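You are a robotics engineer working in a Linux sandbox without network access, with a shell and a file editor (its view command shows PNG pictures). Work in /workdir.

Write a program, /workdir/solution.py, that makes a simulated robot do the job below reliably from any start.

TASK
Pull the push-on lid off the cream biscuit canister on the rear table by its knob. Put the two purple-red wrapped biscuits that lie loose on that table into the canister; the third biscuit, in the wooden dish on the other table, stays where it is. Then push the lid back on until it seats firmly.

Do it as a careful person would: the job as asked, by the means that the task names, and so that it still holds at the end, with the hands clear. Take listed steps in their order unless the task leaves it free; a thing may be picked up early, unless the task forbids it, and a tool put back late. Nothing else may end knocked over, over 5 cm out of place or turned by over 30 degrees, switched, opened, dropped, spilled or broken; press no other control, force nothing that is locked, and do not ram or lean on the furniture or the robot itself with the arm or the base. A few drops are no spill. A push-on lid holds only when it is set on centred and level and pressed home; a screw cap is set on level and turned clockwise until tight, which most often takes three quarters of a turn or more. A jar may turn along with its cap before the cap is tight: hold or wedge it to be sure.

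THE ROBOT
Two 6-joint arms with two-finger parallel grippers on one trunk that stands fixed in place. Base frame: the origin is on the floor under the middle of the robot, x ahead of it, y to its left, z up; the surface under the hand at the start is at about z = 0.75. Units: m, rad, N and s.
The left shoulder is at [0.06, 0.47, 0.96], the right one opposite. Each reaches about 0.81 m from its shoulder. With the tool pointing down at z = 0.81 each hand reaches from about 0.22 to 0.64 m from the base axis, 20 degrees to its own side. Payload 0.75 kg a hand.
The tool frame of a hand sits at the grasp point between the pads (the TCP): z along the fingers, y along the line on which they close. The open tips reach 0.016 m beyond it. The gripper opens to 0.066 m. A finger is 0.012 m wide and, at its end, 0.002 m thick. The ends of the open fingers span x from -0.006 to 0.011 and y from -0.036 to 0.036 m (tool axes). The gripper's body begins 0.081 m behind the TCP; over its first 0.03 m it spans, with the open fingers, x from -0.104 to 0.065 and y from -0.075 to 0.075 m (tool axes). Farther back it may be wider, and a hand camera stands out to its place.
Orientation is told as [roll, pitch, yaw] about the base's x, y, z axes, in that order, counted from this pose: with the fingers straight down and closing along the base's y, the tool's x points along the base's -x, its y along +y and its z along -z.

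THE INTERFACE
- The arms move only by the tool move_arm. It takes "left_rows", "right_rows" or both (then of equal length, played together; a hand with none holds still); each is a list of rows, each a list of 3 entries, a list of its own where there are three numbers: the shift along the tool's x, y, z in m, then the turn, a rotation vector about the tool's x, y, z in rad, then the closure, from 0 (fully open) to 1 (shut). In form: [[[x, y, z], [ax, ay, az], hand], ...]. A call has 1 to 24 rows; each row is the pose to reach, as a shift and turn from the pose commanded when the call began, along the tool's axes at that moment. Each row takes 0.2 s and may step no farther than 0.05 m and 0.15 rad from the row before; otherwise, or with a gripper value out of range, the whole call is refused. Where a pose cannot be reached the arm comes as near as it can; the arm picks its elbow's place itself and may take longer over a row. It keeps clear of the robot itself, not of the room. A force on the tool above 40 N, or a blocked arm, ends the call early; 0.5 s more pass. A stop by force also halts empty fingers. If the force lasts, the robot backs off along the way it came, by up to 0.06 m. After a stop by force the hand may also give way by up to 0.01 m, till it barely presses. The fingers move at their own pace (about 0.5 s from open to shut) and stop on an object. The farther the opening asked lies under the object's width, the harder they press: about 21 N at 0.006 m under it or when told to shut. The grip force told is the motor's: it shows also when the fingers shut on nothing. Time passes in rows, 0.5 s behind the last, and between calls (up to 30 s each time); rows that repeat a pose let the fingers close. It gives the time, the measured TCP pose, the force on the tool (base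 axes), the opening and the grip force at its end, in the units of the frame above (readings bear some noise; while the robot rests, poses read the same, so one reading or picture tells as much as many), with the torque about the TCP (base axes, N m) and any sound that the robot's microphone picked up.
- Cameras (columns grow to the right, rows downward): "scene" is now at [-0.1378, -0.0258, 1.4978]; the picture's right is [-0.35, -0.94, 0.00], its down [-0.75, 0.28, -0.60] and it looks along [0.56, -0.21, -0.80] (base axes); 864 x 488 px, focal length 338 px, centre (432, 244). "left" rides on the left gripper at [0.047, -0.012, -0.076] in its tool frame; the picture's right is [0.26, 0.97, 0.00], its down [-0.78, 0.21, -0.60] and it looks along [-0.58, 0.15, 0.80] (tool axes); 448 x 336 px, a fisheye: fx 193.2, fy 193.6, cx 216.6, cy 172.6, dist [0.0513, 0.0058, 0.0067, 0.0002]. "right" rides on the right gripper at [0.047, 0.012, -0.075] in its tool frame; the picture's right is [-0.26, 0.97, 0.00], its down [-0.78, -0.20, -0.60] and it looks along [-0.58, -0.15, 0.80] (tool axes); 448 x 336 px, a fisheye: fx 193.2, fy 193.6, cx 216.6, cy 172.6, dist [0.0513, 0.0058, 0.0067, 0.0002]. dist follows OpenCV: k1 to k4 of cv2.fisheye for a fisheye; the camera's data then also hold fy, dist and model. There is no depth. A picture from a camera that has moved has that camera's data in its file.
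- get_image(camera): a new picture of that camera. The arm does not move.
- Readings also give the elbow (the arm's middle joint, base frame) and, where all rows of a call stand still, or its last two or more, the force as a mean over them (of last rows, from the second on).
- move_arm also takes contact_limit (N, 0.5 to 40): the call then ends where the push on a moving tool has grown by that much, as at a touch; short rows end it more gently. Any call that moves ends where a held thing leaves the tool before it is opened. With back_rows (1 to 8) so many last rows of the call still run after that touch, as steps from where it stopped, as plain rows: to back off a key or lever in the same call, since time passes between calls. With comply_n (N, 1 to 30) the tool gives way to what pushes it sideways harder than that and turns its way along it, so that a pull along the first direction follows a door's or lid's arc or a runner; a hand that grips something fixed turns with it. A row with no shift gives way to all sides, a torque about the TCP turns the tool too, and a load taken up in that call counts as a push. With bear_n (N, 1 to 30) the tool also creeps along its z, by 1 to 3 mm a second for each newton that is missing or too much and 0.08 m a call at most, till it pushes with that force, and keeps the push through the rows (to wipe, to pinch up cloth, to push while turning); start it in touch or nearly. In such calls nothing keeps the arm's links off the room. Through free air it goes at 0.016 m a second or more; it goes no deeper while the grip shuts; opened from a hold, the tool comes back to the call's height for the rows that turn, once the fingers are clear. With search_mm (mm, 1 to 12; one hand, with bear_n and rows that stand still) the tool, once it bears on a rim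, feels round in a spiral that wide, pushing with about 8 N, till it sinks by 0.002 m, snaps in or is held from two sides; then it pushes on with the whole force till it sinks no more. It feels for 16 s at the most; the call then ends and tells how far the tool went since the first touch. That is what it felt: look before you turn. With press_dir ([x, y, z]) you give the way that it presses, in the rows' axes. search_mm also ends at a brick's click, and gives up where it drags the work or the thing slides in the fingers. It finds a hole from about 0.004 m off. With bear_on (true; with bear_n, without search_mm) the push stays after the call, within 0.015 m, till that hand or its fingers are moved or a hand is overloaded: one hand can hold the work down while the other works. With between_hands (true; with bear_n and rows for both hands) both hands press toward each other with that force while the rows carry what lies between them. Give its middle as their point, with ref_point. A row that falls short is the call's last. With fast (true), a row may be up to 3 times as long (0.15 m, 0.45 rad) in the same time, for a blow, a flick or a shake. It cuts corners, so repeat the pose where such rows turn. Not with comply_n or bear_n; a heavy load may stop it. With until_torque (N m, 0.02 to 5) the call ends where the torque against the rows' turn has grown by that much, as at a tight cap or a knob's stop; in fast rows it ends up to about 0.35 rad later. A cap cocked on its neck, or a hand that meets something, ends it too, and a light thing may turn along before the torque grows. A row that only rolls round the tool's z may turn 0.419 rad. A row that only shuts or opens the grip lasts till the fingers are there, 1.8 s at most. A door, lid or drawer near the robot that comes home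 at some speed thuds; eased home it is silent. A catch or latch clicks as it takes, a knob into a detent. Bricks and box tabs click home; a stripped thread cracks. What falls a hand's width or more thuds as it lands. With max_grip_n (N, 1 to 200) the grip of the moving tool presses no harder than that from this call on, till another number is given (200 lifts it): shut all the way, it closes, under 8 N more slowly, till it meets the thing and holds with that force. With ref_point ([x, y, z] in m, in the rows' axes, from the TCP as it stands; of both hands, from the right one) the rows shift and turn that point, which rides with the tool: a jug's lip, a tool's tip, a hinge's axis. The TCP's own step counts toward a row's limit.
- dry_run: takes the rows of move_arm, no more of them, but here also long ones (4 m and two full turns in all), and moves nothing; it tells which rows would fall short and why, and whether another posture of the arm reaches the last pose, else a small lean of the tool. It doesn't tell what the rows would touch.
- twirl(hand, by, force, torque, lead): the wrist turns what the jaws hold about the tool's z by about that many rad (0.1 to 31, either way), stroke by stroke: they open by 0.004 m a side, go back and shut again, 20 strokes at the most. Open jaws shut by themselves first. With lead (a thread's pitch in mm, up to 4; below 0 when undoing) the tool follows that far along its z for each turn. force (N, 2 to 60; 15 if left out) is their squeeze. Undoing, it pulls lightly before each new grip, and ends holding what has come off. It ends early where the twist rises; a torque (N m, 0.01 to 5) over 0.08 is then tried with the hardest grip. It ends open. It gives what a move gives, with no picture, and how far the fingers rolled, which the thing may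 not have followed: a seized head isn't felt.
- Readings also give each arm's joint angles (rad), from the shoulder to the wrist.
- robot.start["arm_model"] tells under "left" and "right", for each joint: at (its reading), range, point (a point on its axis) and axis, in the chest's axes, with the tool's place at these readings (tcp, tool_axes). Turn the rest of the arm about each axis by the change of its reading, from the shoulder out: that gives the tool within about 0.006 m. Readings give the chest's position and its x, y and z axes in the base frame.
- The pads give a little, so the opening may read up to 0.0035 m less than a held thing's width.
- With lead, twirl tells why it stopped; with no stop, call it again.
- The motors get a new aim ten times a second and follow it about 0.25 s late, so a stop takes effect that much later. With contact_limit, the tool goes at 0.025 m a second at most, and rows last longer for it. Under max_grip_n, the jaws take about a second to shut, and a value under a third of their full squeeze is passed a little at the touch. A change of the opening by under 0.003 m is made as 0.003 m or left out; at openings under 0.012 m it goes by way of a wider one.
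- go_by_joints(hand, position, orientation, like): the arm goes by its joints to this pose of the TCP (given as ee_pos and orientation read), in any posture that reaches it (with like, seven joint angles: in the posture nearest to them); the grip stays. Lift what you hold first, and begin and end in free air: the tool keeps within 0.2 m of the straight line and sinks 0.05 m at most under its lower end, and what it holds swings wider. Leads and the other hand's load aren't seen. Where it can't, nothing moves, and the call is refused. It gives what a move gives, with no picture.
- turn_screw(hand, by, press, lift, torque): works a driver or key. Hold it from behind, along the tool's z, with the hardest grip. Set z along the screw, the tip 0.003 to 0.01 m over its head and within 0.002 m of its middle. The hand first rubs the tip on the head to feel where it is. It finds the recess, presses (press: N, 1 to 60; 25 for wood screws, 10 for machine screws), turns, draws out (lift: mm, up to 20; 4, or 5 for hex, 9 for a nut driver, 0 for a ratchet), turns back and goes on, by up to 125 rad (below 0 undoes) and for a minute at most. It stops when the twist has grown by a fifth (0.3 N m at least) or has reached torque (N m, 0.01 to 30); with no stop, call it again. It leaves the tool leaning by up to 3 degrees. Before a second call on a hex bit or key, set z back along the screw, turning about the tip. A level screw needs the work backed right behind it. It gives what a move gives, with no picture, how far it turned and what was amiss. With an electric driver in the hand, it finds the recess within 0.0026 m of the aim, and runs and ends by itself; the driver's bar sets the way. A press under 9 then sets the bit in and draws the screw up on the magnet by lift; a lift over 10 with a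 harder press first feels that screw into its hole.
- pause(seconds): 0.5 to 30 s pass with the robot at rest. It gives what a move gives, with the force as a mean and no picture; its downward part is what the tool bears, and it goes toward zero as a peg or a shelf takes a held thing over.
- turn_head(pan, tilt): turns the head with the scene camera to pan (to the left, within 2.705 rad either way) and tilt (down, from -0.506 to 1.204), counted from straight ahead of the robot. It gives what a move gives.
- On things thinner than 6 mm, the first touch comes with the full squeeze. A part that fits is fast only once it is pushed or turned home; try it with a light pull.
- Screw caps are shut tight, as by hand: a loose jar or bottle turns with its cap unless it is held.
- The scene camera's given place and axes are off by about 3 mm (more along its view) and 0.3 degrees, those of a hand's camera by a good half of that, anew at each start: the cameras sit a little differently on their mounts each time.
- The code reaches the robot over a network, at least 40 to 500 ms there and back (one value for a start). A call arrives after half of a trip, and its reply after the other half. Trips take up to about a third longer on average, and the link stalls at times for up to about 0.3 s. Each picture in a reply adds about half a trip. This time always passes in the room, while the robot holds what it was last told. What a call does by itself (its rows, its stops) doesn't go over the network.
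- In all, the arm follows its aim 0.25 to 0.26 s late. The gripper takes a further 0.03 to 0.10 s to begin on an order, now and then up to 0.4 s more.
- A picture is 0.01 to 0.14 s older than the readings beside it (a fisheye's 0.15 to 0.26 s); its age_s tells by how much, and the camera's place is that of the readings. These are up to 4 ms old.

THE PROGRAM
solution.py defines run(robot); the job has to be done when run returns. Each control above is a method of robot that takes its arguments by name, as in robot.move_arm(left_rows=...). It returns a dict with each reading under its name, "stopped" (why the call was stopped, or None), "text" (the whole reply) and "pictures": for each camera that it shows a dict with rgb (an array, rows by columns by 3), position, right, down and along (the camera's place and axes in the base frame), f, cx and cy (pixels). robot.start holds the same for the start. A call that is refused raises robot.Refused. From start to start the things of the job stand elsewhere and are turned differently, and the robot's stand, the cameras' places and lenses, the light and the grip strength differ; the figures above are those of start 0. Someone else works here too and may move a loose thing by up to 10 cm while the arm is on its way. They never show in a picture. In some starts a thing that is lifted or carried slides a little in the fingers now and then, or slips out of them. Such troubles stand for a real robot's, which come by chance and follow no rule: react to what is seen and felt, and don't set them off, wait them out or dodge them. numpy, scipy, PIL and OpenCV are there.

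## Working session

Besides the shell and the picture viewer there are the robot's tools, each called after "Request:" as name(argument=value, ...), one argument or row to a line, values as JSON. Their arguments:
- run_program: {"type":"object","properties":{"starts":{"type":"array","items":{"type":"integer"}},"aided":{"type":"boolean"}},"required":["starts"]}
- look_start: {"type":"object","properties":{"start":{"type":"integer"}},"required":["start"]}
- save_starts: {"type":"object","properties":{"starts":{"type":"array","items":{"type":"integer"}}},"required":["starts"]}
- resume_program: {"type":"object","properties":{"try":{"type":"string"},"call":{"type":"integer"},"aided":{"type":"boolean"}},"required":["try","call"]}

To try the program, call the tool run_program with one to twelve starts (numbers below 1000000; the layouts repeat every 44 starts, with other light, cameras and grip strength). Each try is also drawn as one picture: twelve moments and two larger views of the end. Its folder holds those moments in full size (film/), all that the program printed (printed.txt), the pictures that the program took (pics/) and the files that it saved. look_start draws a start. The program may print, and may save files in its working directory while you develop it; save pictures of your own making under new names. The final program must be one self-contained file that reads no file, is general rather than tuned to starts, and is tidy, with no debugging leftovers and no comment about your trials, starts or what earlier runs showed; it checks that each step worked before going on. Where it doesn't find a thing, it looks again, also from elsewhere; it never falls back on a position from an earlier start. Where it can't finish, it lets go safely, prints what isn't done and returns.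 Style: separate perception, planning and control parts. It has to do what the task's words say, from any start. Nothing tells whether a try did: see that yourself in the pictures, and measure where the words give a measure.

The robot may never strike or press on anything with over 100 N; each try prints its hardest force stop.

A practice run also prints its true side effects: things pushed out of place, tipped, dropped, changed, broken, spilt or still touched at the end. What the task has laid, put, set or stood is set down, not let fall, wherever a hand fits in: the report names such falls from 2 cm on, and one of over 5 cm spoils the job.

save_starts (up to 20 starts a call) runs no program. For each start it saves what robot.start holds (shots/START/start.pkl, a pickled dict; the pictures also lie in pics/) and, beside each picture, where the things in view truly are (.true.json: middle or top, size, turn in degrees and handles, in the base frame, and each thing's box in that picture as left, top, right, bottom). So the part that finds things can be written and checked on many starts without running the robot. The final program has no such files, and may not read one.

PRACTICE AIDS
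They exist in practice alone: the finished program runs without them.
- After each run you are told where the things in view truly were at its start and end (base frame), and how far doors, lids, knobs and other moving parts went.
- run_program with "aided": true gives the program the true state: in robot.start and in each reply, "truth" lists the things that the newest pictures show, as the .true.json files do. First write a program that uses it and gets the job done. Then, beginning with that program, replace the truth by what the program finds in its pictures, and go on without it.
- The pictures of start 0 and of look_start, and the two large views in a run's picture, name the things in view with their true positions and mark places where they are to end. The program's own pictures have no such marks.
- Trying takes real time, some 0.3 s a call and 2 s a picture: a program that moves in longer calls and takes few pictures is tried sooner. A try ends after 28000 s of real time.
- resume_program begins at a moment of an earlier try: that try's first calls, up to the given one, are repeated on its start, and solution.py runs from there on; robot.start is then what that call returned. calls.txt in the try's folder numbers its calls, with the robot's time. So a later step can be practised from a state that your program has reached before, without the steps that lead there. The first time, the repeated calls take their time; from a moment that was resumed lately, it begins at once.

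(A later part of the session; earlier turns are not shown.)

View /workdir/pics/sheet.png

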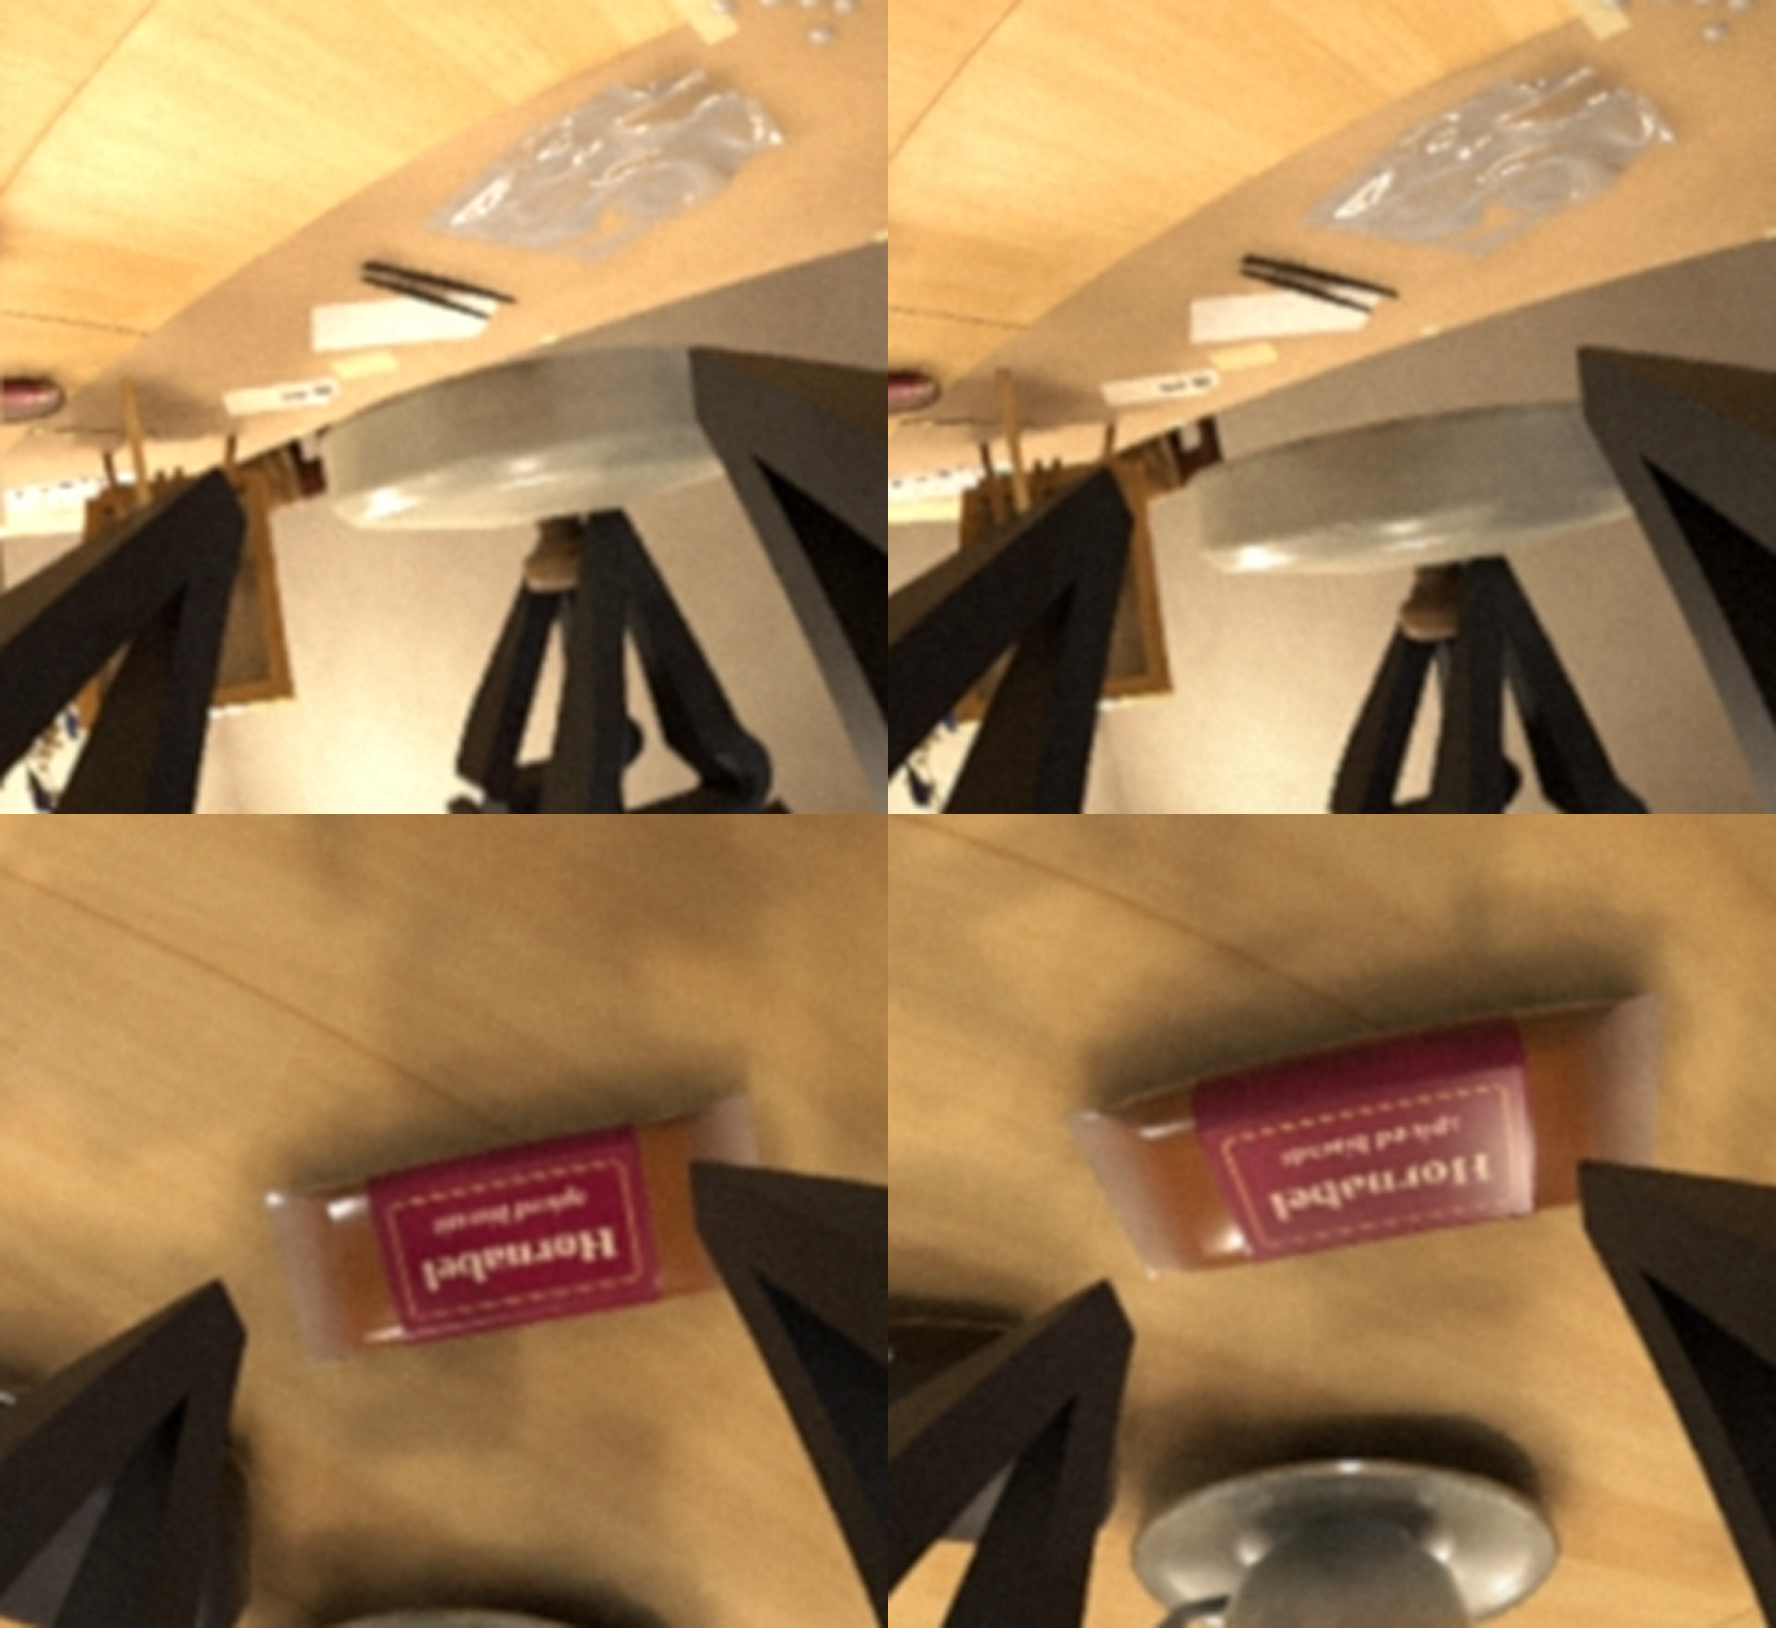

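```bash
cd /workdir/dev; cat > p0_head.py <<'E'
"""Open the biscuit canister, put the two loose biscuits in, and push the lid home.

The file has five parts: geometry, perception, planning, control, and the job that uses them.
Lengths are in m, angles in rad, forces in N; places are in the robot's base frame.
"""
import itertools
from dataclasses import dataclass, field

import cv2
import numpy as np
from scipy import ndimage
from scipy.spatial.transform import Rotation

# ======================================================================================
# Geometry: poses and the shapes of the things and of the hand
# ======================================================================================

UP = np.array([0.0, 0.0, 1.0])
TABLE_Z = 0.75
WORK_X = (0.20, 0.78)            # the part of the rear table that the hands can get at
WORK_Y = (-0.55, 0.55)

CAN_RADIUS = 0.053               # a canister's pose is at the middle of its mouth
RIM_Z = TABLE_Z + 0.135
LID_RADIUS = 0.056               # a lid's pose is the canister's when it is seated
LID_SKIRT = 0.014
KNOB_Z = 0.025                   # the widest part of the knob, over the lid's origin
KNOB_TOP = 0.030
KNOB_WIDTH = 0.020
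BISCUIT = np.array([0.094, 0.034, 0.016])    # a biscuit's pose is at its middle, x along it
FULL_OPENING = 0.066
TIP_REACH = 0.016


def turn(vector):
    return Rotation.from_rotvec(vector).as_matrix()


def turn_vector(matrix):
    return Rotation.from_matrix(matrix).as_rotvec()


def rot_x(angle):
    c, s = np.cos(angle), np.sin(angle)
    return np.array([[1, 0, 0], [0, c, -s], [0, s, c]])


def rot_y(angle):
    c, s = np.cos(angle), np.sin(angle)
    return np.array([[c, 0, s], [0, 1, 0], [-s, 0, c]])


def rot_z(angle):
    c, s = np.cos(angle), np.sin(angle)
    return np.array([[c, -s, 0], [s, c, 0], [0, 0, 1]])


def unit(vector):
    return vector / np.linalg.norm(vector, axis=-1, keepdims=True)


def heading(angle):
    return np.array([np.cos(angle), np.sin(angle), 0.0])


def bearing(vector):
    return np.arctan2(vector[1], vector[0])


def flat_distance(a, b):
    return float(np.hypot(a[0] - b[0], a[1] - b[1]))


def angle_between(a, b):
    return float(np.arccos(np.clip(a @ b, -1, 1)))


def swing(a, b):
    """The least rotation that takes the unit vector a to b."""
    axis = np.cross(a, b)
    return turn(axis * angle_between(a, b) / max(np.linalg.norm(axis), 1e-9))


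class Pose:
    def __init__(self, p, R=None):
        self.p = np.array(p, float)
        self.R = np.eye(3) if R is None else R

    def __matmul__(self, other):
        return Pose(self.p + self.R @ other.p, self.R @ other.R)

    def inverse(self):
        return Pose(-self.R.T @ self.p, self.R.T)

    def apply(self, points):
        return np.asarray(points) @ self.R.T + self.p

    def shifted(self, offset):
        return Pose(self.p + offset, self.R)

    def raised(self, height):
        return self.shifted(height * UP)

    def towards(self, other, share):
        step = turn_vector(self.R.T @ other.R)
        return Pose(self.p + share * (other.p - self.p), self.R @ turn(share * step))

    @property
    def axis(self):
        return self.R[:, 2]

    @property
    def yaw(self):
        return bearing(self.R[:, 0])


def revolve(profile, count=48):
    """Points on the solid of revolution with this (radius, height) profile."""
    angles = np.linspace(0, 2 * np.pi, count, endpoint=False)
    return np.array([[r * np.cos(a), r * np.sin(a), z] for r, z in profile for a in angles])


def box_points(low, high, step=1.0):
    """Points on the faces of a box, at most `step` apart."""
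    sides = [np.linspace(a, b, int(np.ceil((b - a) / step)) + 1) for a, b in zip(low, high)]
    grid = np.array(list(itertools.product(*sides)))
    return grid[(np.isclose(grid, low) | np.isclose(grid, high)).any(axis=1)]


LID_SHAPE = revolve([(0.0555, -LID_SKIRT), (0.0555, 0.001), (0.054, 0.0045), (0.050, 0.007), (0.02, 0.012)])
KNOB_SHAPE = revolve([(0.0075, 0.0205), (0.0095, 0.023), (0.010, KNOB_Z), (0.0085, 0.0285), (0.005, KNOB_TOP)], 24)
MOUTH_SHAPE = revolve([(0.052, 0.0)])
CAN_SHAPE = revolve([(CAN_RADIUS, 0.0), (CAN_RADIUS, TABLE_Z - RIM_Z)])
LABEL_SHAPE = np.array([[sx * 0.025, sy * y, sz * z] for sx in (-1, 1) for sy in (-1, 1) for sz in (-1, 1)
                        for y, z in ((0.0160, 0.003), (0.0150, 0.0058), (0.0125, 0.0075))])
BISCUIT_SHAPE = box_points(-BISCUIT / 2, BISCUIT / 2, 0.017)

# Cross-sections of a finger in the tool frame: z, then the span in x, then in y from its pad.
FINGER_SECTIONS = [(TIP_REACH, -0.005, 0.010, 0.000, 0.003), (-0.037, -0.016, 0.021, 0.004, 0.022),
                   (-0.043, -0.017, 0.030, 0.005, 0.025), (-0.053, -0.019, 0.031, 0.007, 0.028),
                   (-0.058, -0.020, 0.021, 0.008, 0.030), (-0.081, -0.020, 0.021, 0.008, 0.036)]
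# Boxes round the rail, the two camera housings, the bracket and the wrist.
HAND_BOXES = [((-0.030, -0.075, -0.120), (0.030, 0.075, -0.081)), ((0.038, -0.026, -0.100), (0.065, 0.026, -0.076)),
              ((-0.104, -0.023, -0.135), (-0.062, 0.023, -0.095)), ((-0.062, -0.020, -0.135), (-0.030, 0.020, -0.115)),
              ((-0.035, -0.035, -0.230), (0.035, 0.035, -0.120))]
HAND_BODY = np.vstack([box_points(low, high, 0.025) for low, high in HAND_BOXES])


def finger_corners(opening, side):
    """The corners of one finger's cross-sections: an array of section by corner by xyz."""
    return np.array([[[x, side * (opening / 2 + y), z] for x in (x0, x1) for y in (y0, y1)]
                     for z, x0, x1, y0, y1 in FINGER_SECTIONS])


def finger_points(opening):
    """Points along the edges of both fingers."""
    points = []
    for side in (-1, 1):
        corners = finger_corners(opening, side)
        for a, b in zip(corners, corners[1:]):
            count = int(np.ceil((a[0, 2] - b[0, 2]) / 0.007))
            points += [a + (b - a) * k / count for k in range(count)]
    return np.vstack(points)


E
cat > p1_percept.py <<'E'
# ======================================================================================
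# Perception
# ======================================================================================

class View:
    """One picture with its camera, the colour cues taken from it, and what is known to be hidden."""

    def __init__(self, picture):
        self.rgb = np.asarray(picture["rgb"], np.float32)
        left, _, right = np.linalg.svd(np.array([picture["right"], picture["down"], picture["along"]]).T)
        self.pose = Pose(picture["position"], left @ right)
        self.focal = np.array([picture["f"], picture.get("fy", picture["f"])])
        self.centre = np.array([picture["cx"], picture["cy"]])
        self.fisheye = picture.get("dist")
        self.hidden = np.zeros(self.rgb.shape[:2], np.uint8)
        if self.fisheye is not None:
            rows, columns = np.indices(self.hidden.shape)
            self.hidden[np.hypot(columns - self.centre[0], rows - self.centre[1]) > 1.12 * self.focal[0]] = 1
        self.cues = self._colour_cues()

    def _colour_cues(self):
        """Maps that are high on cream ("pale"), on the label ("red") and on dark things.

        The first two are measured against the wood's own tint, so that shadows, glare and
        the camera's colour cast hardly show in them.
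        """
        r, g, b = cv2.split(cv2.GaussianBlur(self.rgb, (0, 0), 0.6))
        warm = (r > 0.6 * np.percentile(r, 90)) & (r > g) & (g > b) & (r < 250)
        if warm.sum() < 200:
            warm = r >= np.median(r)
        blue, green = b[warm] / (r[warm] + 1), g[warm] / (r[warm] + 1)
        wood = blue <= np.median(blue)
        blue, green = np.clip(np.median(blue[wood]), 0.2, 0.65), np.clip(np.median(green[wood]), 0.66, 0.9)
        share = (green - blue) / (1 - blue)
        light = cv2.GaussianBlur(r, (0, 0), 8) + 25
        return {"pale": (b - blue * r) / light, "red": (share * r + (1 - share) * b - g) / light,
                "dark": -(r + g + b) / 3 / light, "brown": -b / light,
                "tint": (b + 8) / (r + 8) - blue, "shade": np.log(r + g + b + 30)}

    def _distortion(self, theta):
        return 1 + sum(k * theta ** (2 * i + 2) for i, k in enumerate(self.fisheye))

    def project(self, points):
        local = (np.asarray(points) - self.pose.p) @ self.pose.R
        if self.fisheye is None:
            return self.centre + self.focal * local[..., :2] / np.maximum(local[..., 2:], 1e-3)
        radius = np.maximum(np.hypot(local[..., 0], local[..., 1]), 1e-9)
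        theta = np.minimum(np.arctan2(radius, local[..., 2]), 1.9)
        return self.centre + self.focal * local[..., :2] * (theta * self._distortion(theta) / radius)[..., None]

    def on_plane(self, pixels, z):
        """Where the rays of these pixels meet the level z; NaN where they do not."""
        flat = (np.asarray(pixels, float) - self.centre) / self.focal
        radius = np.maximum(np.linalg.norm(flat, axis=-1, keepdims=True), 1e-9)
        theta = np.arctan(radius)
        if self.fisheye is not None:
            for _ in range(8):
                theta = radius / self._distortion(theta)
        rays = np.concatenate([flat * np.sin(theta) / radius, np.cos(theta)], -1) @ self.pose.R.T
        return self.pose.p + rays * (z - self.pose.p[2]) / np.where(rays[..., 2:] < -0.03, rays[..., 2:], np.nan)

    def sample(self, cue, pixels):
        """The cue at these pixels (an n by m by 2 array); NaN where they are hidden or outside."""
        image = np.where(self.hidden > 0, np.nan, self.cues[cue]).astype(np.float32)
        chunks = np.array_split(pixels.astype(np.float32), len(pixels) // 30000 + 1)
        return np.vstack([cv2.remap(image, chunk, None, cv2.INTER_LINEAR, borderValue=np.nan) for chunk in chunks])

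    def outline(self, points, count):
        """Evenly spread points, in order, on the outline of the convex body round these points."""
        along = unit(points.mean(0) - self.pose.p)
        local = (points - self.pose.p) @ swing(UP, along)
        flat = local[:, :2] / np.maximum(local[:, 2:], 1e-3)
        hull = cv2.convexHull((1000 * flat).astype(np.float32), returnPoints=False).ravel()
        hull = np.append(hull, hull[0])
        run = np.append(0, np.cumsum(np.linalg.norm(np.diff(flat[hull], axis=0), axis=1)))
        marks = (np.arange(count) + 0.5) * run[-1] / count
        return np.stack([np.interp(marks, run, points[hull, k]) for k in range(3)], 1)

    def silhouette(self, points, margin=0):
        mask = np.zeros_like(self.hidden)
        polygon = np.clip(self.project(self.outline(points, 80)), -3000, 3000).round().astype(np.int32)
        cv2.fillPoly(mask, [polygon], 1)
        if margin:
            cv2.polylines(mask, [polygon], True, 1, 2 * margin)
        return mask

    def hide(self, points, margin=2):
        self.hidden |= self.silhouette(points, margin)

    def hide_fingers(self, tool, opening):
        for side in (-1, 1):
            corners = tool.apply(finger_corners(opening, side))
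            for pair in zip(corners, corners[1:]):
                self.hide(np.vstack(pair), 5)


@dataclass
class Sighting:
    pose: Pose
    support: float               # the share of the visible outline that the picture bears out
    seen: float                  # the share of the outline that is not hidden


def mean_seen(values, least=0.3):
    """The mean along the last axis of what is not hidden; NaN if too little is left."""
    count = np.isfinite(values).sum(-1)
    return np.where(count >= least * values.shape[-1], np.nansum(values, -1) / np.maximum(count, 1), np.nan)


def find_edges(view, cue, pixels, reach):
    """For a closed outline: its normals, and the distance to and strength of the cue's best fall."""
    tangents = np.roll(pixels, -1, 0) - np.roll(pixels, 1, 0)
    normals = unit(np.stack([tangents[:, 1], -tangents[:, 0]], 1) + 1e-12)
    normals *= np.sign(np.sum(normals * (pixels - pixels.mean(0))))
    steps = np.arange(-reach - 2, reach + 2.1, 0.5)
    values = view.sample(cue, pixels[:, None] + steps[:, None] * normals[:, None])
    falls = (values[:, :-6] + values[:, 1:-5] - values[:, 5:-1] - values[:, 6:]) / 2
    steps = steps[3:-3]
    visible = np.isfinite(falls[:, np.abs(steps) <= 1.5]).all(1)
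    falls = np.nan_to_num(falls)
    best = np.argmax((falls * np.exp(-0.5 * (steps / (1.5 * reach)) ** 2))[:, 1:-1], 1) + 1
    before, peak, after = (falls[np.arange(len(best)), best + k] for k in (-1, 0, 1))
    finer = np.clip(0.25 * (before - after) / np.minimum(before - 2 * peak + after, -1e-6), -0.5, 0.5)
    return normals, steps[best] + finer, np.where(visible, peak, 0), visible


def fit_outline(view, parts, guess, doubt, reaches):
    """Move a pose until the outlines of its parts lie on the picture's edges.

    parts: (shape, cue, least edge strength, number of outline points) each.
    doubt: how far off the guess may be in x, y, z and in turns about them; 0 holds that fixed.
    reaches: how far to look for edges, in pixels, round by round.
    """
    doubt = np.asarray(doubt, float)
    state = np.zeros(6)          # in units of the doubt
    for reach in reaches:
        pose = Pose(guess.p + state[:3] * doubt[:3], turn(state[3:] * doubt[3:]) @ guess.R)
        slopes, gaps, trust, visible = [], [], [], []
        for shape, cue, least, count in parts:
            points = view.outline(pose.apply(shape), count)
            pixels = view.project(points)
            normals, gap, strength, clear = find_edges(view, cue, pixels, reach)
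            motions = list(np.eye(3)) + [np.cross(axis, points - pose.p) for axis in np.eye(3)]
            slopes.append(np.stack([np.sum((view.project(points + 1e-4 * m) - pixels) * normals, 1) / 1e-4
                                    for m in motions], 1) * doubt)
            gaps.append(gap)
            trust.append(np.clip(strength / least - 0.5, 0, 1))
            visible.append(clear)
        slopes, gaps, trust, visible = (np.concatenate(a) for a in (slopes, gaps, trust, visible))
        step = np.zeros(6)
        for _ in range(6):
            weights = trust / (1 + ((gaps - slopes @ step) / (0.3 * reach)) ** 2) ** 2
            step = np.linalg.solve(slopes.T @ (weights[:, None] * slopes) + np.eye(6),
                                   slopes.T @ (weights * gaps) - state)
        state += step
    borne = (trust > 0.3) & (np.abs(gaps - slopes @ step) < 1.2)
    pose = Pose(guess.p + state[:3] * doubt[:3], turn(state[3:] * doubt[3:]) @ guess.R)
    return Sighting(pose, borne.sum() / max(visible.sum(), 1), visible.mean())


def search_places(z, around=None, span=0.04, step=0.003):
    """A level grid of places: round a given one, or over the whole work area."""
    spans = (WORK_X, WORK_Y) if around is None else [(c - span, c + span) for c in around[:2]]
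    x, y = np.meshgrid(*(np.arange(low, high, step) for low, high in spans))
    return np.stack([x.ravel(), y.ravel(), np.full(x.size, z)], 1)


def probe(view, cue, places, offsets):
    """The cue at these offsets from each place."""
    return view.sample(cue, view.project(places[:, None] + offsets))


def best_place(places, scores, least):
    scores = np.nan_to_num(scores, nan=-1.0)
    return places[np.argmax(scores)] if scores.max() > least else None


def pose_doubt(view, height=0.008, tilt=0.07, yaw=0.0):
    """How far a thing may seem to be from upright and from its level. A hand camera's pose is loose."""
    if view.fisheye is None:
        return [0.02, 0.02, 0, 0, 0, yaw]
    return [0.02, 0.02, height, tilt, tilt, yaw]


def fit_lid(view, guess, doubt, reaches=(6, 4, 3, 2, 2)):
    parts = [(LID_SHAPE, "pale", 0.05, 90), (KNOB_SHAPE, "brown", 0.08, 30)]
    return fit_outline(view, parts, guess, doubt, reaches)


def find_lid(view, z, around=None, span=0.04):
    """The lid, upright with its origin at height z: a cream disc with a brown knob on it."""
    places = search_places(z, around, span)
    disc = mean_seen(probe(view, "tint", places, revolve([(0.028, 0.010), (0.044, 0.008)], 12)))
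    beyond = mean_seen(probe(view, "tint", places, revolve([(0.072, 0.0)], 16)))
    knob = mean_seen(probe(view, "tint", places, revolve([(0.0, 0.027), (0.005, 0.027)], 4)), 0.6)
    scores = np.sqrt(np.clip(disc - beyond, 0, None) * np.clip(disc - knob, 0, None))
    place = best_place(places, scores, 0.08)
    if place is None:
        return None
    reaches = (3, 2, 2) if view.fisheye is None else (10, 8, 6, 4, 3, 2, 2)
    sighting = fit_lid(view, Pose(place), pose_doubt(view), reaches)
    return sighting if sighting.support > 0.4 else None


def fit_mouth(view, guess, doubt, reaches=(6, 4, 3, 2, 2)):
    return fit_outline(view, [(MOUTH_SHAPE, "dark", 0.12, 120)], guess, doubt, reaches)


def find_mouth(view, around=None, span=0.04):
    """The open canister: a dark disc at the rim's height with a bright border."""
    places = search_places(RIM_Z, around, span)
    inside = probe(view, "shade", places, revolve([(0.044, 0.0)], 36))
    outside = probe(view, "shade", places, revolve([(0.060, 0.0)], 36))
    contrast = np.clip(outside - inside, -0.5, 0.8)
    scores = np.nansum(contrast, 1) / (np.isfinite(contrast).sum(1) + 5)
    place = best_place(places, scores, 0.25)
    if place is None:
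        return None
    reaches = (3, 2, 2) if view.fisheye is None else (10, 8, 6, 4, 3, 2, 2)
    sighting = fit_mouth(view, Pose(place), pose_doubt(view, tilt=0.05), reaches)
    return sighting if sighting.support > 0.55 else None


def red_patches(view):
    """The middles, on the table, of the label-coloured patches in the work area, strongest first."""
    red = np.where(view.hidden > 0, 0, view.cues["red"])
    count, labels, _, middles = cv2.connectedComponentsWithStats((red > 0.07).astype(np.uint8))
    patches = []
    for k in range(1, count):
        place = view.on_plane(middles[k], TABLE_Z + 0.012)
        if not (WORK_X[0] - 0.03 < place[0] < WORK_X[1] + 0.05 and WORK_Y[0] < place[1] < WORK_Y[1]):
            continue
        pixel_area = (np.linalg.norm(place - view.pose.p) / view.focal[0]) ** 2
        values = red[labels == k]
        if values.max() > 0.13 and values.sum() * pixel_area > 1.5e-5:
            patches.append((values.sum() * pixel_area, place))
    return [place for _, place in sorted(patches, key=lambda patch: -patch[0])]


def fit_biscuit(view, guess, doubt, reaches=(6, 4, 3, 2, 2)):
    return fit_outline(view, [(LABEL_SHAPE, "red", 0.05, 80)], guess, doubt, reaches)


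def biscuit_at(view, patch):
    """The biscuit whose label shows at this place."""
    places = search_places(TABLE_Z + BISCUIT[2] / 2, patch, 0.026, 0.002)
    top = np.array([[x, y, 0.007] for x in (-0.021, -0.012, 0, 0.012, 0.021) for y in (-0.012, 0, 0.012)])
    best = (-1.0, None)
    for yaw in np.arange(0, np.pi, np.pi / 18):
        R = rot_z(yaw)
        border = view.outline(patch + (LABEL_SHAPE + np.sign(LABEL_SHAPE) * 0.003) @ R.T, 24) - patch
        inside = np.nan_to_num(np.clip(probe(view, "red", places, top @ R.T), 0, 0.3), nan=0.08)
        outside = np.nan_to_num(np.clip(probe(view, "red", places, border), 0, 0.3))
        scores = inside.mean(1) - 1.5 * outside.mean(1)
        if scores.max() > best[0]:
            best = (scores.max(), Pose(places[np.argmax(scores)], R))
    reaches = (3, 2, 2) if view.fisheye is None else (8, 6, 4, 3, 2, 2)
    return fit_biscuit(view, best[1], pose_doubt(view, tilt=0.05, yaw=0.3), reaches)


def find_biscuits(view):
    """All biscuits that lie in the work area."""
    found = []
    for patch in red_patches(view):
        if all(flat_distance(patch, other.pose.p) > 0.035 for other in found):
            sighting = biscuit_at(view, patch)
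            if sighting.support > 0.4:
                found.append(sighting)
    return found


E
cat > build.sh <<'E'
#!/bin/bash
# build.sh [dev file]
cd /workdir/dev
cat p0_head.py p1_percept.py $(ls p2_plan.py p3_ctrl.py p4_job.py 2>/dev/null) > core.py
if [ -n "$1" ]; then cat core.py "$@" > ../solution.py; else cp core.py ../solution.py; fi
E
chmod +x build.sh; ./build.sh
cat > t_scene.py <<'E'
import pickle,json,time
from core import *
np.set_printoptions(precision=1,suppress=True)
for s in range(32):
    d=pickle.load(open(f'../shots/{s}/start.pkl','rb'))
    th=json.load(open(f'../shots/{s}/pics/000_scene.true.json'))['things']
    t0=time.time(); v=View(d['pictures']['scene']); L=find_lid(v,RIM_Z)
    lid=[t for t in th if t['name']=='lid'][0]
    o=f'{s} '+('nolid' if L is None else f"{(L.pose.p-lid['centre'])[:2]*1000} {L.support:.2f}")
    if L: v.hide(np.vstack([L.pose.apply(CAN_SHAPE),L.pose.apply(LID_SHAPE),L.pose.apply(KNOB_SHAPE)]),1)
    for b in find_biscuits(v):
        t=min([t for t in th if 'wrapped' in t['name']],key=lambda t:flat_distance(t['centre'],b.pose.p))
        o+=f" | {(b.pose.p-t['centre'])[:2]*1000} {(np.degrees(b.pose.yaw)-t['yaw']+90)%180-90:.0f} {b.support:.2f} {b.seen:.1f}"
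    print(o,'%.1fs'%(time.time()-t0))
E
python3 t_scene.py
```

```text
0 [-4.2 -4.6] 0.64 | [-1.9 -2.5] 0 0.79 1.0 | [-2.8 -3.9] -1 0.78 1.0 0.4s
1 nolid | [-4.2 -0.4] -1 0.68 1.0 | [-4.5  1. ] 0 0.80 1.0 0.3s
2 [-6.3  2.5] 0.65 | [-2.8  3.2] 0 0.76 1.0 | [-3.1  1.9] -1 0.76 1.0 0.3s
3 [ 7.9 -0.4] 0.42 | [5.9 0.4] -0 0.85 1.0 | [5.8 1.1] -0 0.79 1.0 0.3s
4 [-2.9  3.3] 0.57 | [-1.9  2.6] -0 0.75 1.0 | [-0.6  2.7] 1 0.79 1.0 0.3s
5 nolid | [10.3  2.9] -1 0.82 1.0 | [10.5 -2.1] 1 1.00 1.0 0.3s
6 [-4.3  3.5] 0.70 | [-0.  5.] -1 0.81 1.0 0.2s
7 [ 4.2 -0.4] 0.56 | [ 5.1 -1.1] 1 0.79 1.0 | [4.  1.3] 1 0.79 1.0 0.3s
8 [4.8 2.1] 0.59 | [9.1 2.6] 1 0.94 1.0 | [6.7 3.8] -2 1.00 1.0 0.3s
9 nolid | [2.6 5.6] -0 0.50 1.0 | [4.1 4.4] -1 0.80 1.0 0.3s
10 nolid | [1.1 4.9] -1 1.00 1.0 | [-0.   7.3] -2 0.78 1.0 0.3s
11 [-4.8 -5. ] 0.61 | [-1.9 -4.5] 1 0.79 1.0 | [-2.4 -5. ] -0 0.97 1.0 0.3s
12 [ 5.6 -0.4] 0.63 | [ 6.6 -1.6] 0 0.76 1.0 | [11.1 -4.5] -0 0.74 1.0 0.3s
13 [-5.7 -1.2] 0.57 | [-4.1 -0.8] 1 0.54 1.0 | [-4.  -0.5] 4 0.88 1.0 0.3s
14 [8.4 1.1] 0.67 | [9.3 1. ] -1 0.68 1.0 | [8.9 1.3] 1 0.79 1.0 0.3s
15 [-0.4  2.5] 0.59 | [0.2 1.9] 1 0.78 1.0 | [2.9 3.4] -1 0.60 1.0 0.3s
16 [4.2 0.2] 0.56 | [ 5.9 -0.7] 0 0.82 1.0 | [ 3.7 -0.4] 2 0.74 1.0 0.3s
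17 [-1.   5.1] 0.61 | [-0.4  3.1] -0 0.79 1.0 | [ 4.9 13.1] 2 0.69 1.0 0.3s
18 [ 0.2 -3.5] 0.72 | [ 2.7 -5.4] 1 0.79 1.0 | [ 2.6 -7.6] -19 0.57 1.0 0.3s
19 [7.  1.3] 0.59 | [ 8.3 -0.2] 4 0.80 1.0 | [4.  2.1] 2 0.72 1.0 0.3s
20 [-6.7  7.4] 0.62 | [-5.4  7.8] 1 0.78 1.0 | [-5.7  6.2] 1 0.74 1.0 0.3s
21 [-1.8  4. ] 0.62 | [-0.5  3.4] 1 0.78 1.0 | [8.9 4.1] 0 0.82 1.0 0.3s
22 [2.9 3.3] 0.67 | [2.2 3.3] 2 0.68 1.0 | [5.4 1.5] 8 1.00 0.5 0.3s
23 [3.8 5.2] 0.65 | [4.8 4. ] -0 0.91 1.0 | [15.4  8.2] -1 0.95 1.0 0.3s
24 [1.7 2.1] 0.68 | [3.1 2.4] -2 1.00 1.0 | [2.8 4.8] -1 0.81 1.0 0.3s
25 [10.4  3. ] 0.59 | [9.2 2.6] -0 0.79 1.0 | [9.5 4.2] -0 0.78 1.0 0.3s
26 [-2.7  2.4] 0.58 | [0.7 2.7] -0 0.65 1.0 | [0.6 1.8] -0 0.84 1.0 0.3s
27 [-2.   8.6] 0.67 | [-0.4  8.8] -0 0.80 1.0 | [1.9 9.5] -2 0.97 1.0 0.3s
28 [6.5 6.4] 0.57 | [7.2 3.3] -0 0.79 1.0 | [7.8 8.3] -0 0.78 1.0 0.3s
29 [ 184.4 -290.6] 0.51 | [ 1.6 -0.1] 0 0.79 1.0 | [0.6 1.6] 1 1.00 1.0 0.3s
30 [-2.4  1.1] 0.60 | [0.7 1.5] 3 0.76 1.0 | [-1.9  2.9] 2 0.79 1.0 0.3s
31 [9.2 1.1] 0.50 | [ 8.  -1.3] -0 0.79 1.0 | [9.2 1.1] -2 0.75 1.0 0.3s
```

```bash
cd /workdir; ls; ls dev runs; cat dev/build.sh; cat dev/p0_head.py
```

```text
dev
mont.py
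pics
runs
shots
solution.py
start0
tab.py
z.py
dev:
build.sh
cam0.py
core.py
e1.py
e2.py
e3.py
e4.py
e5.py
e6.py
e7.py
feat.py
kin0.py
lib0.py
ov.py
p0_head.py
p1_percept.py
rect.py
sheet.py
t_scene.py

runs:
002_start1
004_start0
005_start0
006_start0
007_start0
008_start0
009_start0
010_start1
010_start3
011_start0
#!/bin/bash
# build.sh [dev file]
cd /workdir/dev
cat p0_head.py p1_percept.py $(ls p2_plan.py p3_ctrl.py p4_job.py 2>/dev/null) > core.py
if [ -n "$1" ]; then cat core.py "$@" > ../solution.py; else cp core.py ../solution.py; fi
"""Open the biscuit canister, put the two loose biscuits in, and push the lid home.

The file has five parts: geometry, perception, planning, control, and the job that uses them.
Lengths are in m, angles in rad, forces in N; places are in the robot's base frame.
"""
import itertools
from dataclasses import dataclass, field

import cv2
import numpy as np
from scipy import ndimage
from scipy.spatial.transform import Rotation

# ======================================================================================
# Geometry: poses and the shapes of the things and of the hand
# ======================================================================================

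UP = np.array([0.0, 0.0, 1.0])
TABLE_Z = 0.75
WORK_X = (0.20, 0.78)            # the part of the rear table that the hands can get at
WORK_Y = (-0.55, 0.55)

CAN_RADIUS = 0.053               # a canister's pose is at the middle of its mouth
RIM_Z = TABLE_Z + 0.135
LID_RADIUS = 0.056               # a lid's pose is the canister's when it is seated
LID_SKIRT = 0.014
KNOB_Z = 0.025                   # the widest part of the knob, over the lid's origin
KNOB_TOP = 0.030
KNOB_WIDTH = 0.020
BISCUIT = np.array([0.094, 0.034, 0.016])    # a biscuit's pose is at its middle, x along it
FULL_OPENING = 0.066
TIP_REACH = 0.016


def turn(vector):
    return Rotation.from_rotvec(vector).as_matrix()


def turn_vector(matrix):
    return Rotation.from_matrix(matrix).as_rotvec()


def rot_x(angle):
    c, s = np.cos(angle), np.sin(angle)
    return np.array([[1, 0, 0], [0, c, -s], [0, s, c]])


def rot_y(angle):
    c, s = np.cos(angle), np.sin(angle)
    return np.array([[c, 0, s], [0, 1, 0], [-s, 0, c]])


def rot_z(angle):
    c, s = np.cos(angle), np.sin(angle)
    return np.array([[c, -s, 0], [s, c, 0], [0, 0, 1]])


def unit(vector):
    return vector / np.linalg.norm(vector, axis=-1, keepdims=True)


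def heading(angle):
    return np.array([np.cos(angle), np.sin(angle), 0.0])


def bearing(vector):
    return np.arctan2(vector[1], vector[0])


def flat_distance(a, b):
    return float(np.hypot(a[0] - b[0], a[1] - b[1]))


def angle_between(a, b):
    return float(np.arccos(np.clip(a @ b, -1, 1)))


def swing(a, b):
    """The least rotation that takes the unit vector a to b."""
    axis = np.cross(a, b)
    return turn(axis * angle_between(a, b) / max(np.linalg.norm(axis), 1e-9))


class Pose:
    def __init__(self, p, R=None):
        self.p = np.array(p, float)
        self.R = np.eye(3) if R is None else R

    def __matmul__(self, other):
        return Pose(self.p + self.R @ other.p, self.R @ other.R)

    def inverse(self):
        return Pose(-self.R.T @ self.p, self.R.T)

    def apply(self, points):
        return np.asarray(points) @ self.R.T + self.p

    def shifted(self, offset):
        return Pose(self.p + offset, self.R)

    def raised(self, height):
        return self.shifted(height * UP)

    def towards(self, other, share):
        step = turn_vector(self.R.T @ other.R)
        return Pose(self.p + share * (other.p - self.p), self.R @ turn(share * step))

    @property
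    def axis(self):
        return self.R[:, 2]

    @property
    def yaw(self):
        return bearing(self.R[:, 0])


def revolve(profile, count=48):
    """Points on the solid of revolution with this (radius, height) profile."""
    angles = np.linspace(0, 2 * np.pi, count, endpoint=False)
    return np.array([[r * np.cos(a), r * np.sin(a), z] for r, z in profile for a in angles])


def box_points(low, high, step=1.0):
    """Points on the faces of a box, at most `step` apart."""
    sides = [np.linspace(a, b, int(np.ceil((b - a) / step)) + 1) for a, b in zip(low, high)]
    grid = np.array(list(itertools.product(*sides)))
    return grid[(np.isclose(grid, low) | np.isclose(grid, high)).any(axis=1)]


LID_SHAPE = revolve([(0.0555, -LID_SKIRT), (0.0555, 0.001), (0.054, 0.0045), (0.050, 0.007), (0.02, 0.012)])
KNOB_SHAPE = revolve([(0.0075, 0.0205), (0.0095, 0.023), (0.010, KNOB_Z), (0.0085, 0.0285), (0.005, KNOB_TOP)], 24)
MOUTH_SHAPE = revolve([(0.052, 0.0)])
CAN_SHAPE = revolve([(CAN_RADIUS, 0.0), (CAN_RADIUS, TABLE_Z - RIM_Z)])
LABEL_SHAPE = np.array([[sx * 0.025, sy * y, sz * z] for sx in (-1, 1) for sy in (-1, 1) for sz in (-1, 1)
                        for y, z in ((0.0160, 0.003), (0.0150, 0.0058), (0.0125, 0.0075))])
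BISCUIT_SHAPE = box_points(-BISCUIT / 2, BISCUIT / 2, 0.017)

# Cross-sections of a finger in the tool frame: z, then the span in x, then in y from its pad.
FINGER_SECTIONS = [(TIP_REACH, -0.005, 0.010, 0.000, 0.003), (-0.037, -0.016, 0.021, 0.004, 0.022),
                   (-0.043, -0.017, 0.030, 0.005, 0.025), (-0.053, -0.019, 0.031, 0.007, 0.028),
                   (-0.058, -0.020, 0.021, 0.008, 0.030), (-0.081, -0.020, 0.021, 0.008, 0.036)]
# Boxes round the rail, the two camera housings, the bracket and the wrist.
HAND_BOXES = [((-0.030, -0.075, -0.120), (0.030, 0.075, -0.081)), ((0.038, -0.026, -0.100), (0.065, 0.026, -0.076)),
              ((-0.104, -0.023, -0.135), (-0.062, 0.023, -0.095)), ((-0.062, -0.020, -0.135), (-0.030, 0.020, -0.115)),
              ((-0.035, -0.035, -0.230), (0.035, 0.035, -0.120))]
HAND_BODY = np.vstack([box_points(low, high, 0.025) for low, high in HAND_BOXES])


def finger_corners(opening, side):
    """The corners of one finger's cross-sections: an array of section by corner by xyz."""
    return np.array([[[x, side * (opening / 2 + y), z] for x in (x0, x1) for y in (y0, y1)]
                     for z, x0, x1, y0, y1 in FINGER_SECTIONS])


def finger_points(opening):
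    """Points along the edges of both fingers."""
    points = []
    for side in (-1, 1):
        corners = finger_corners(opening, side)
        for a, b in zip(corners, corners[1:]):
            count = int(np.ceil((a[0, 2] - b[0, 2]) / 0.007))
            points += [a + (b - a) * k / count for k in range(count)]
    return np.vstack(points)
```

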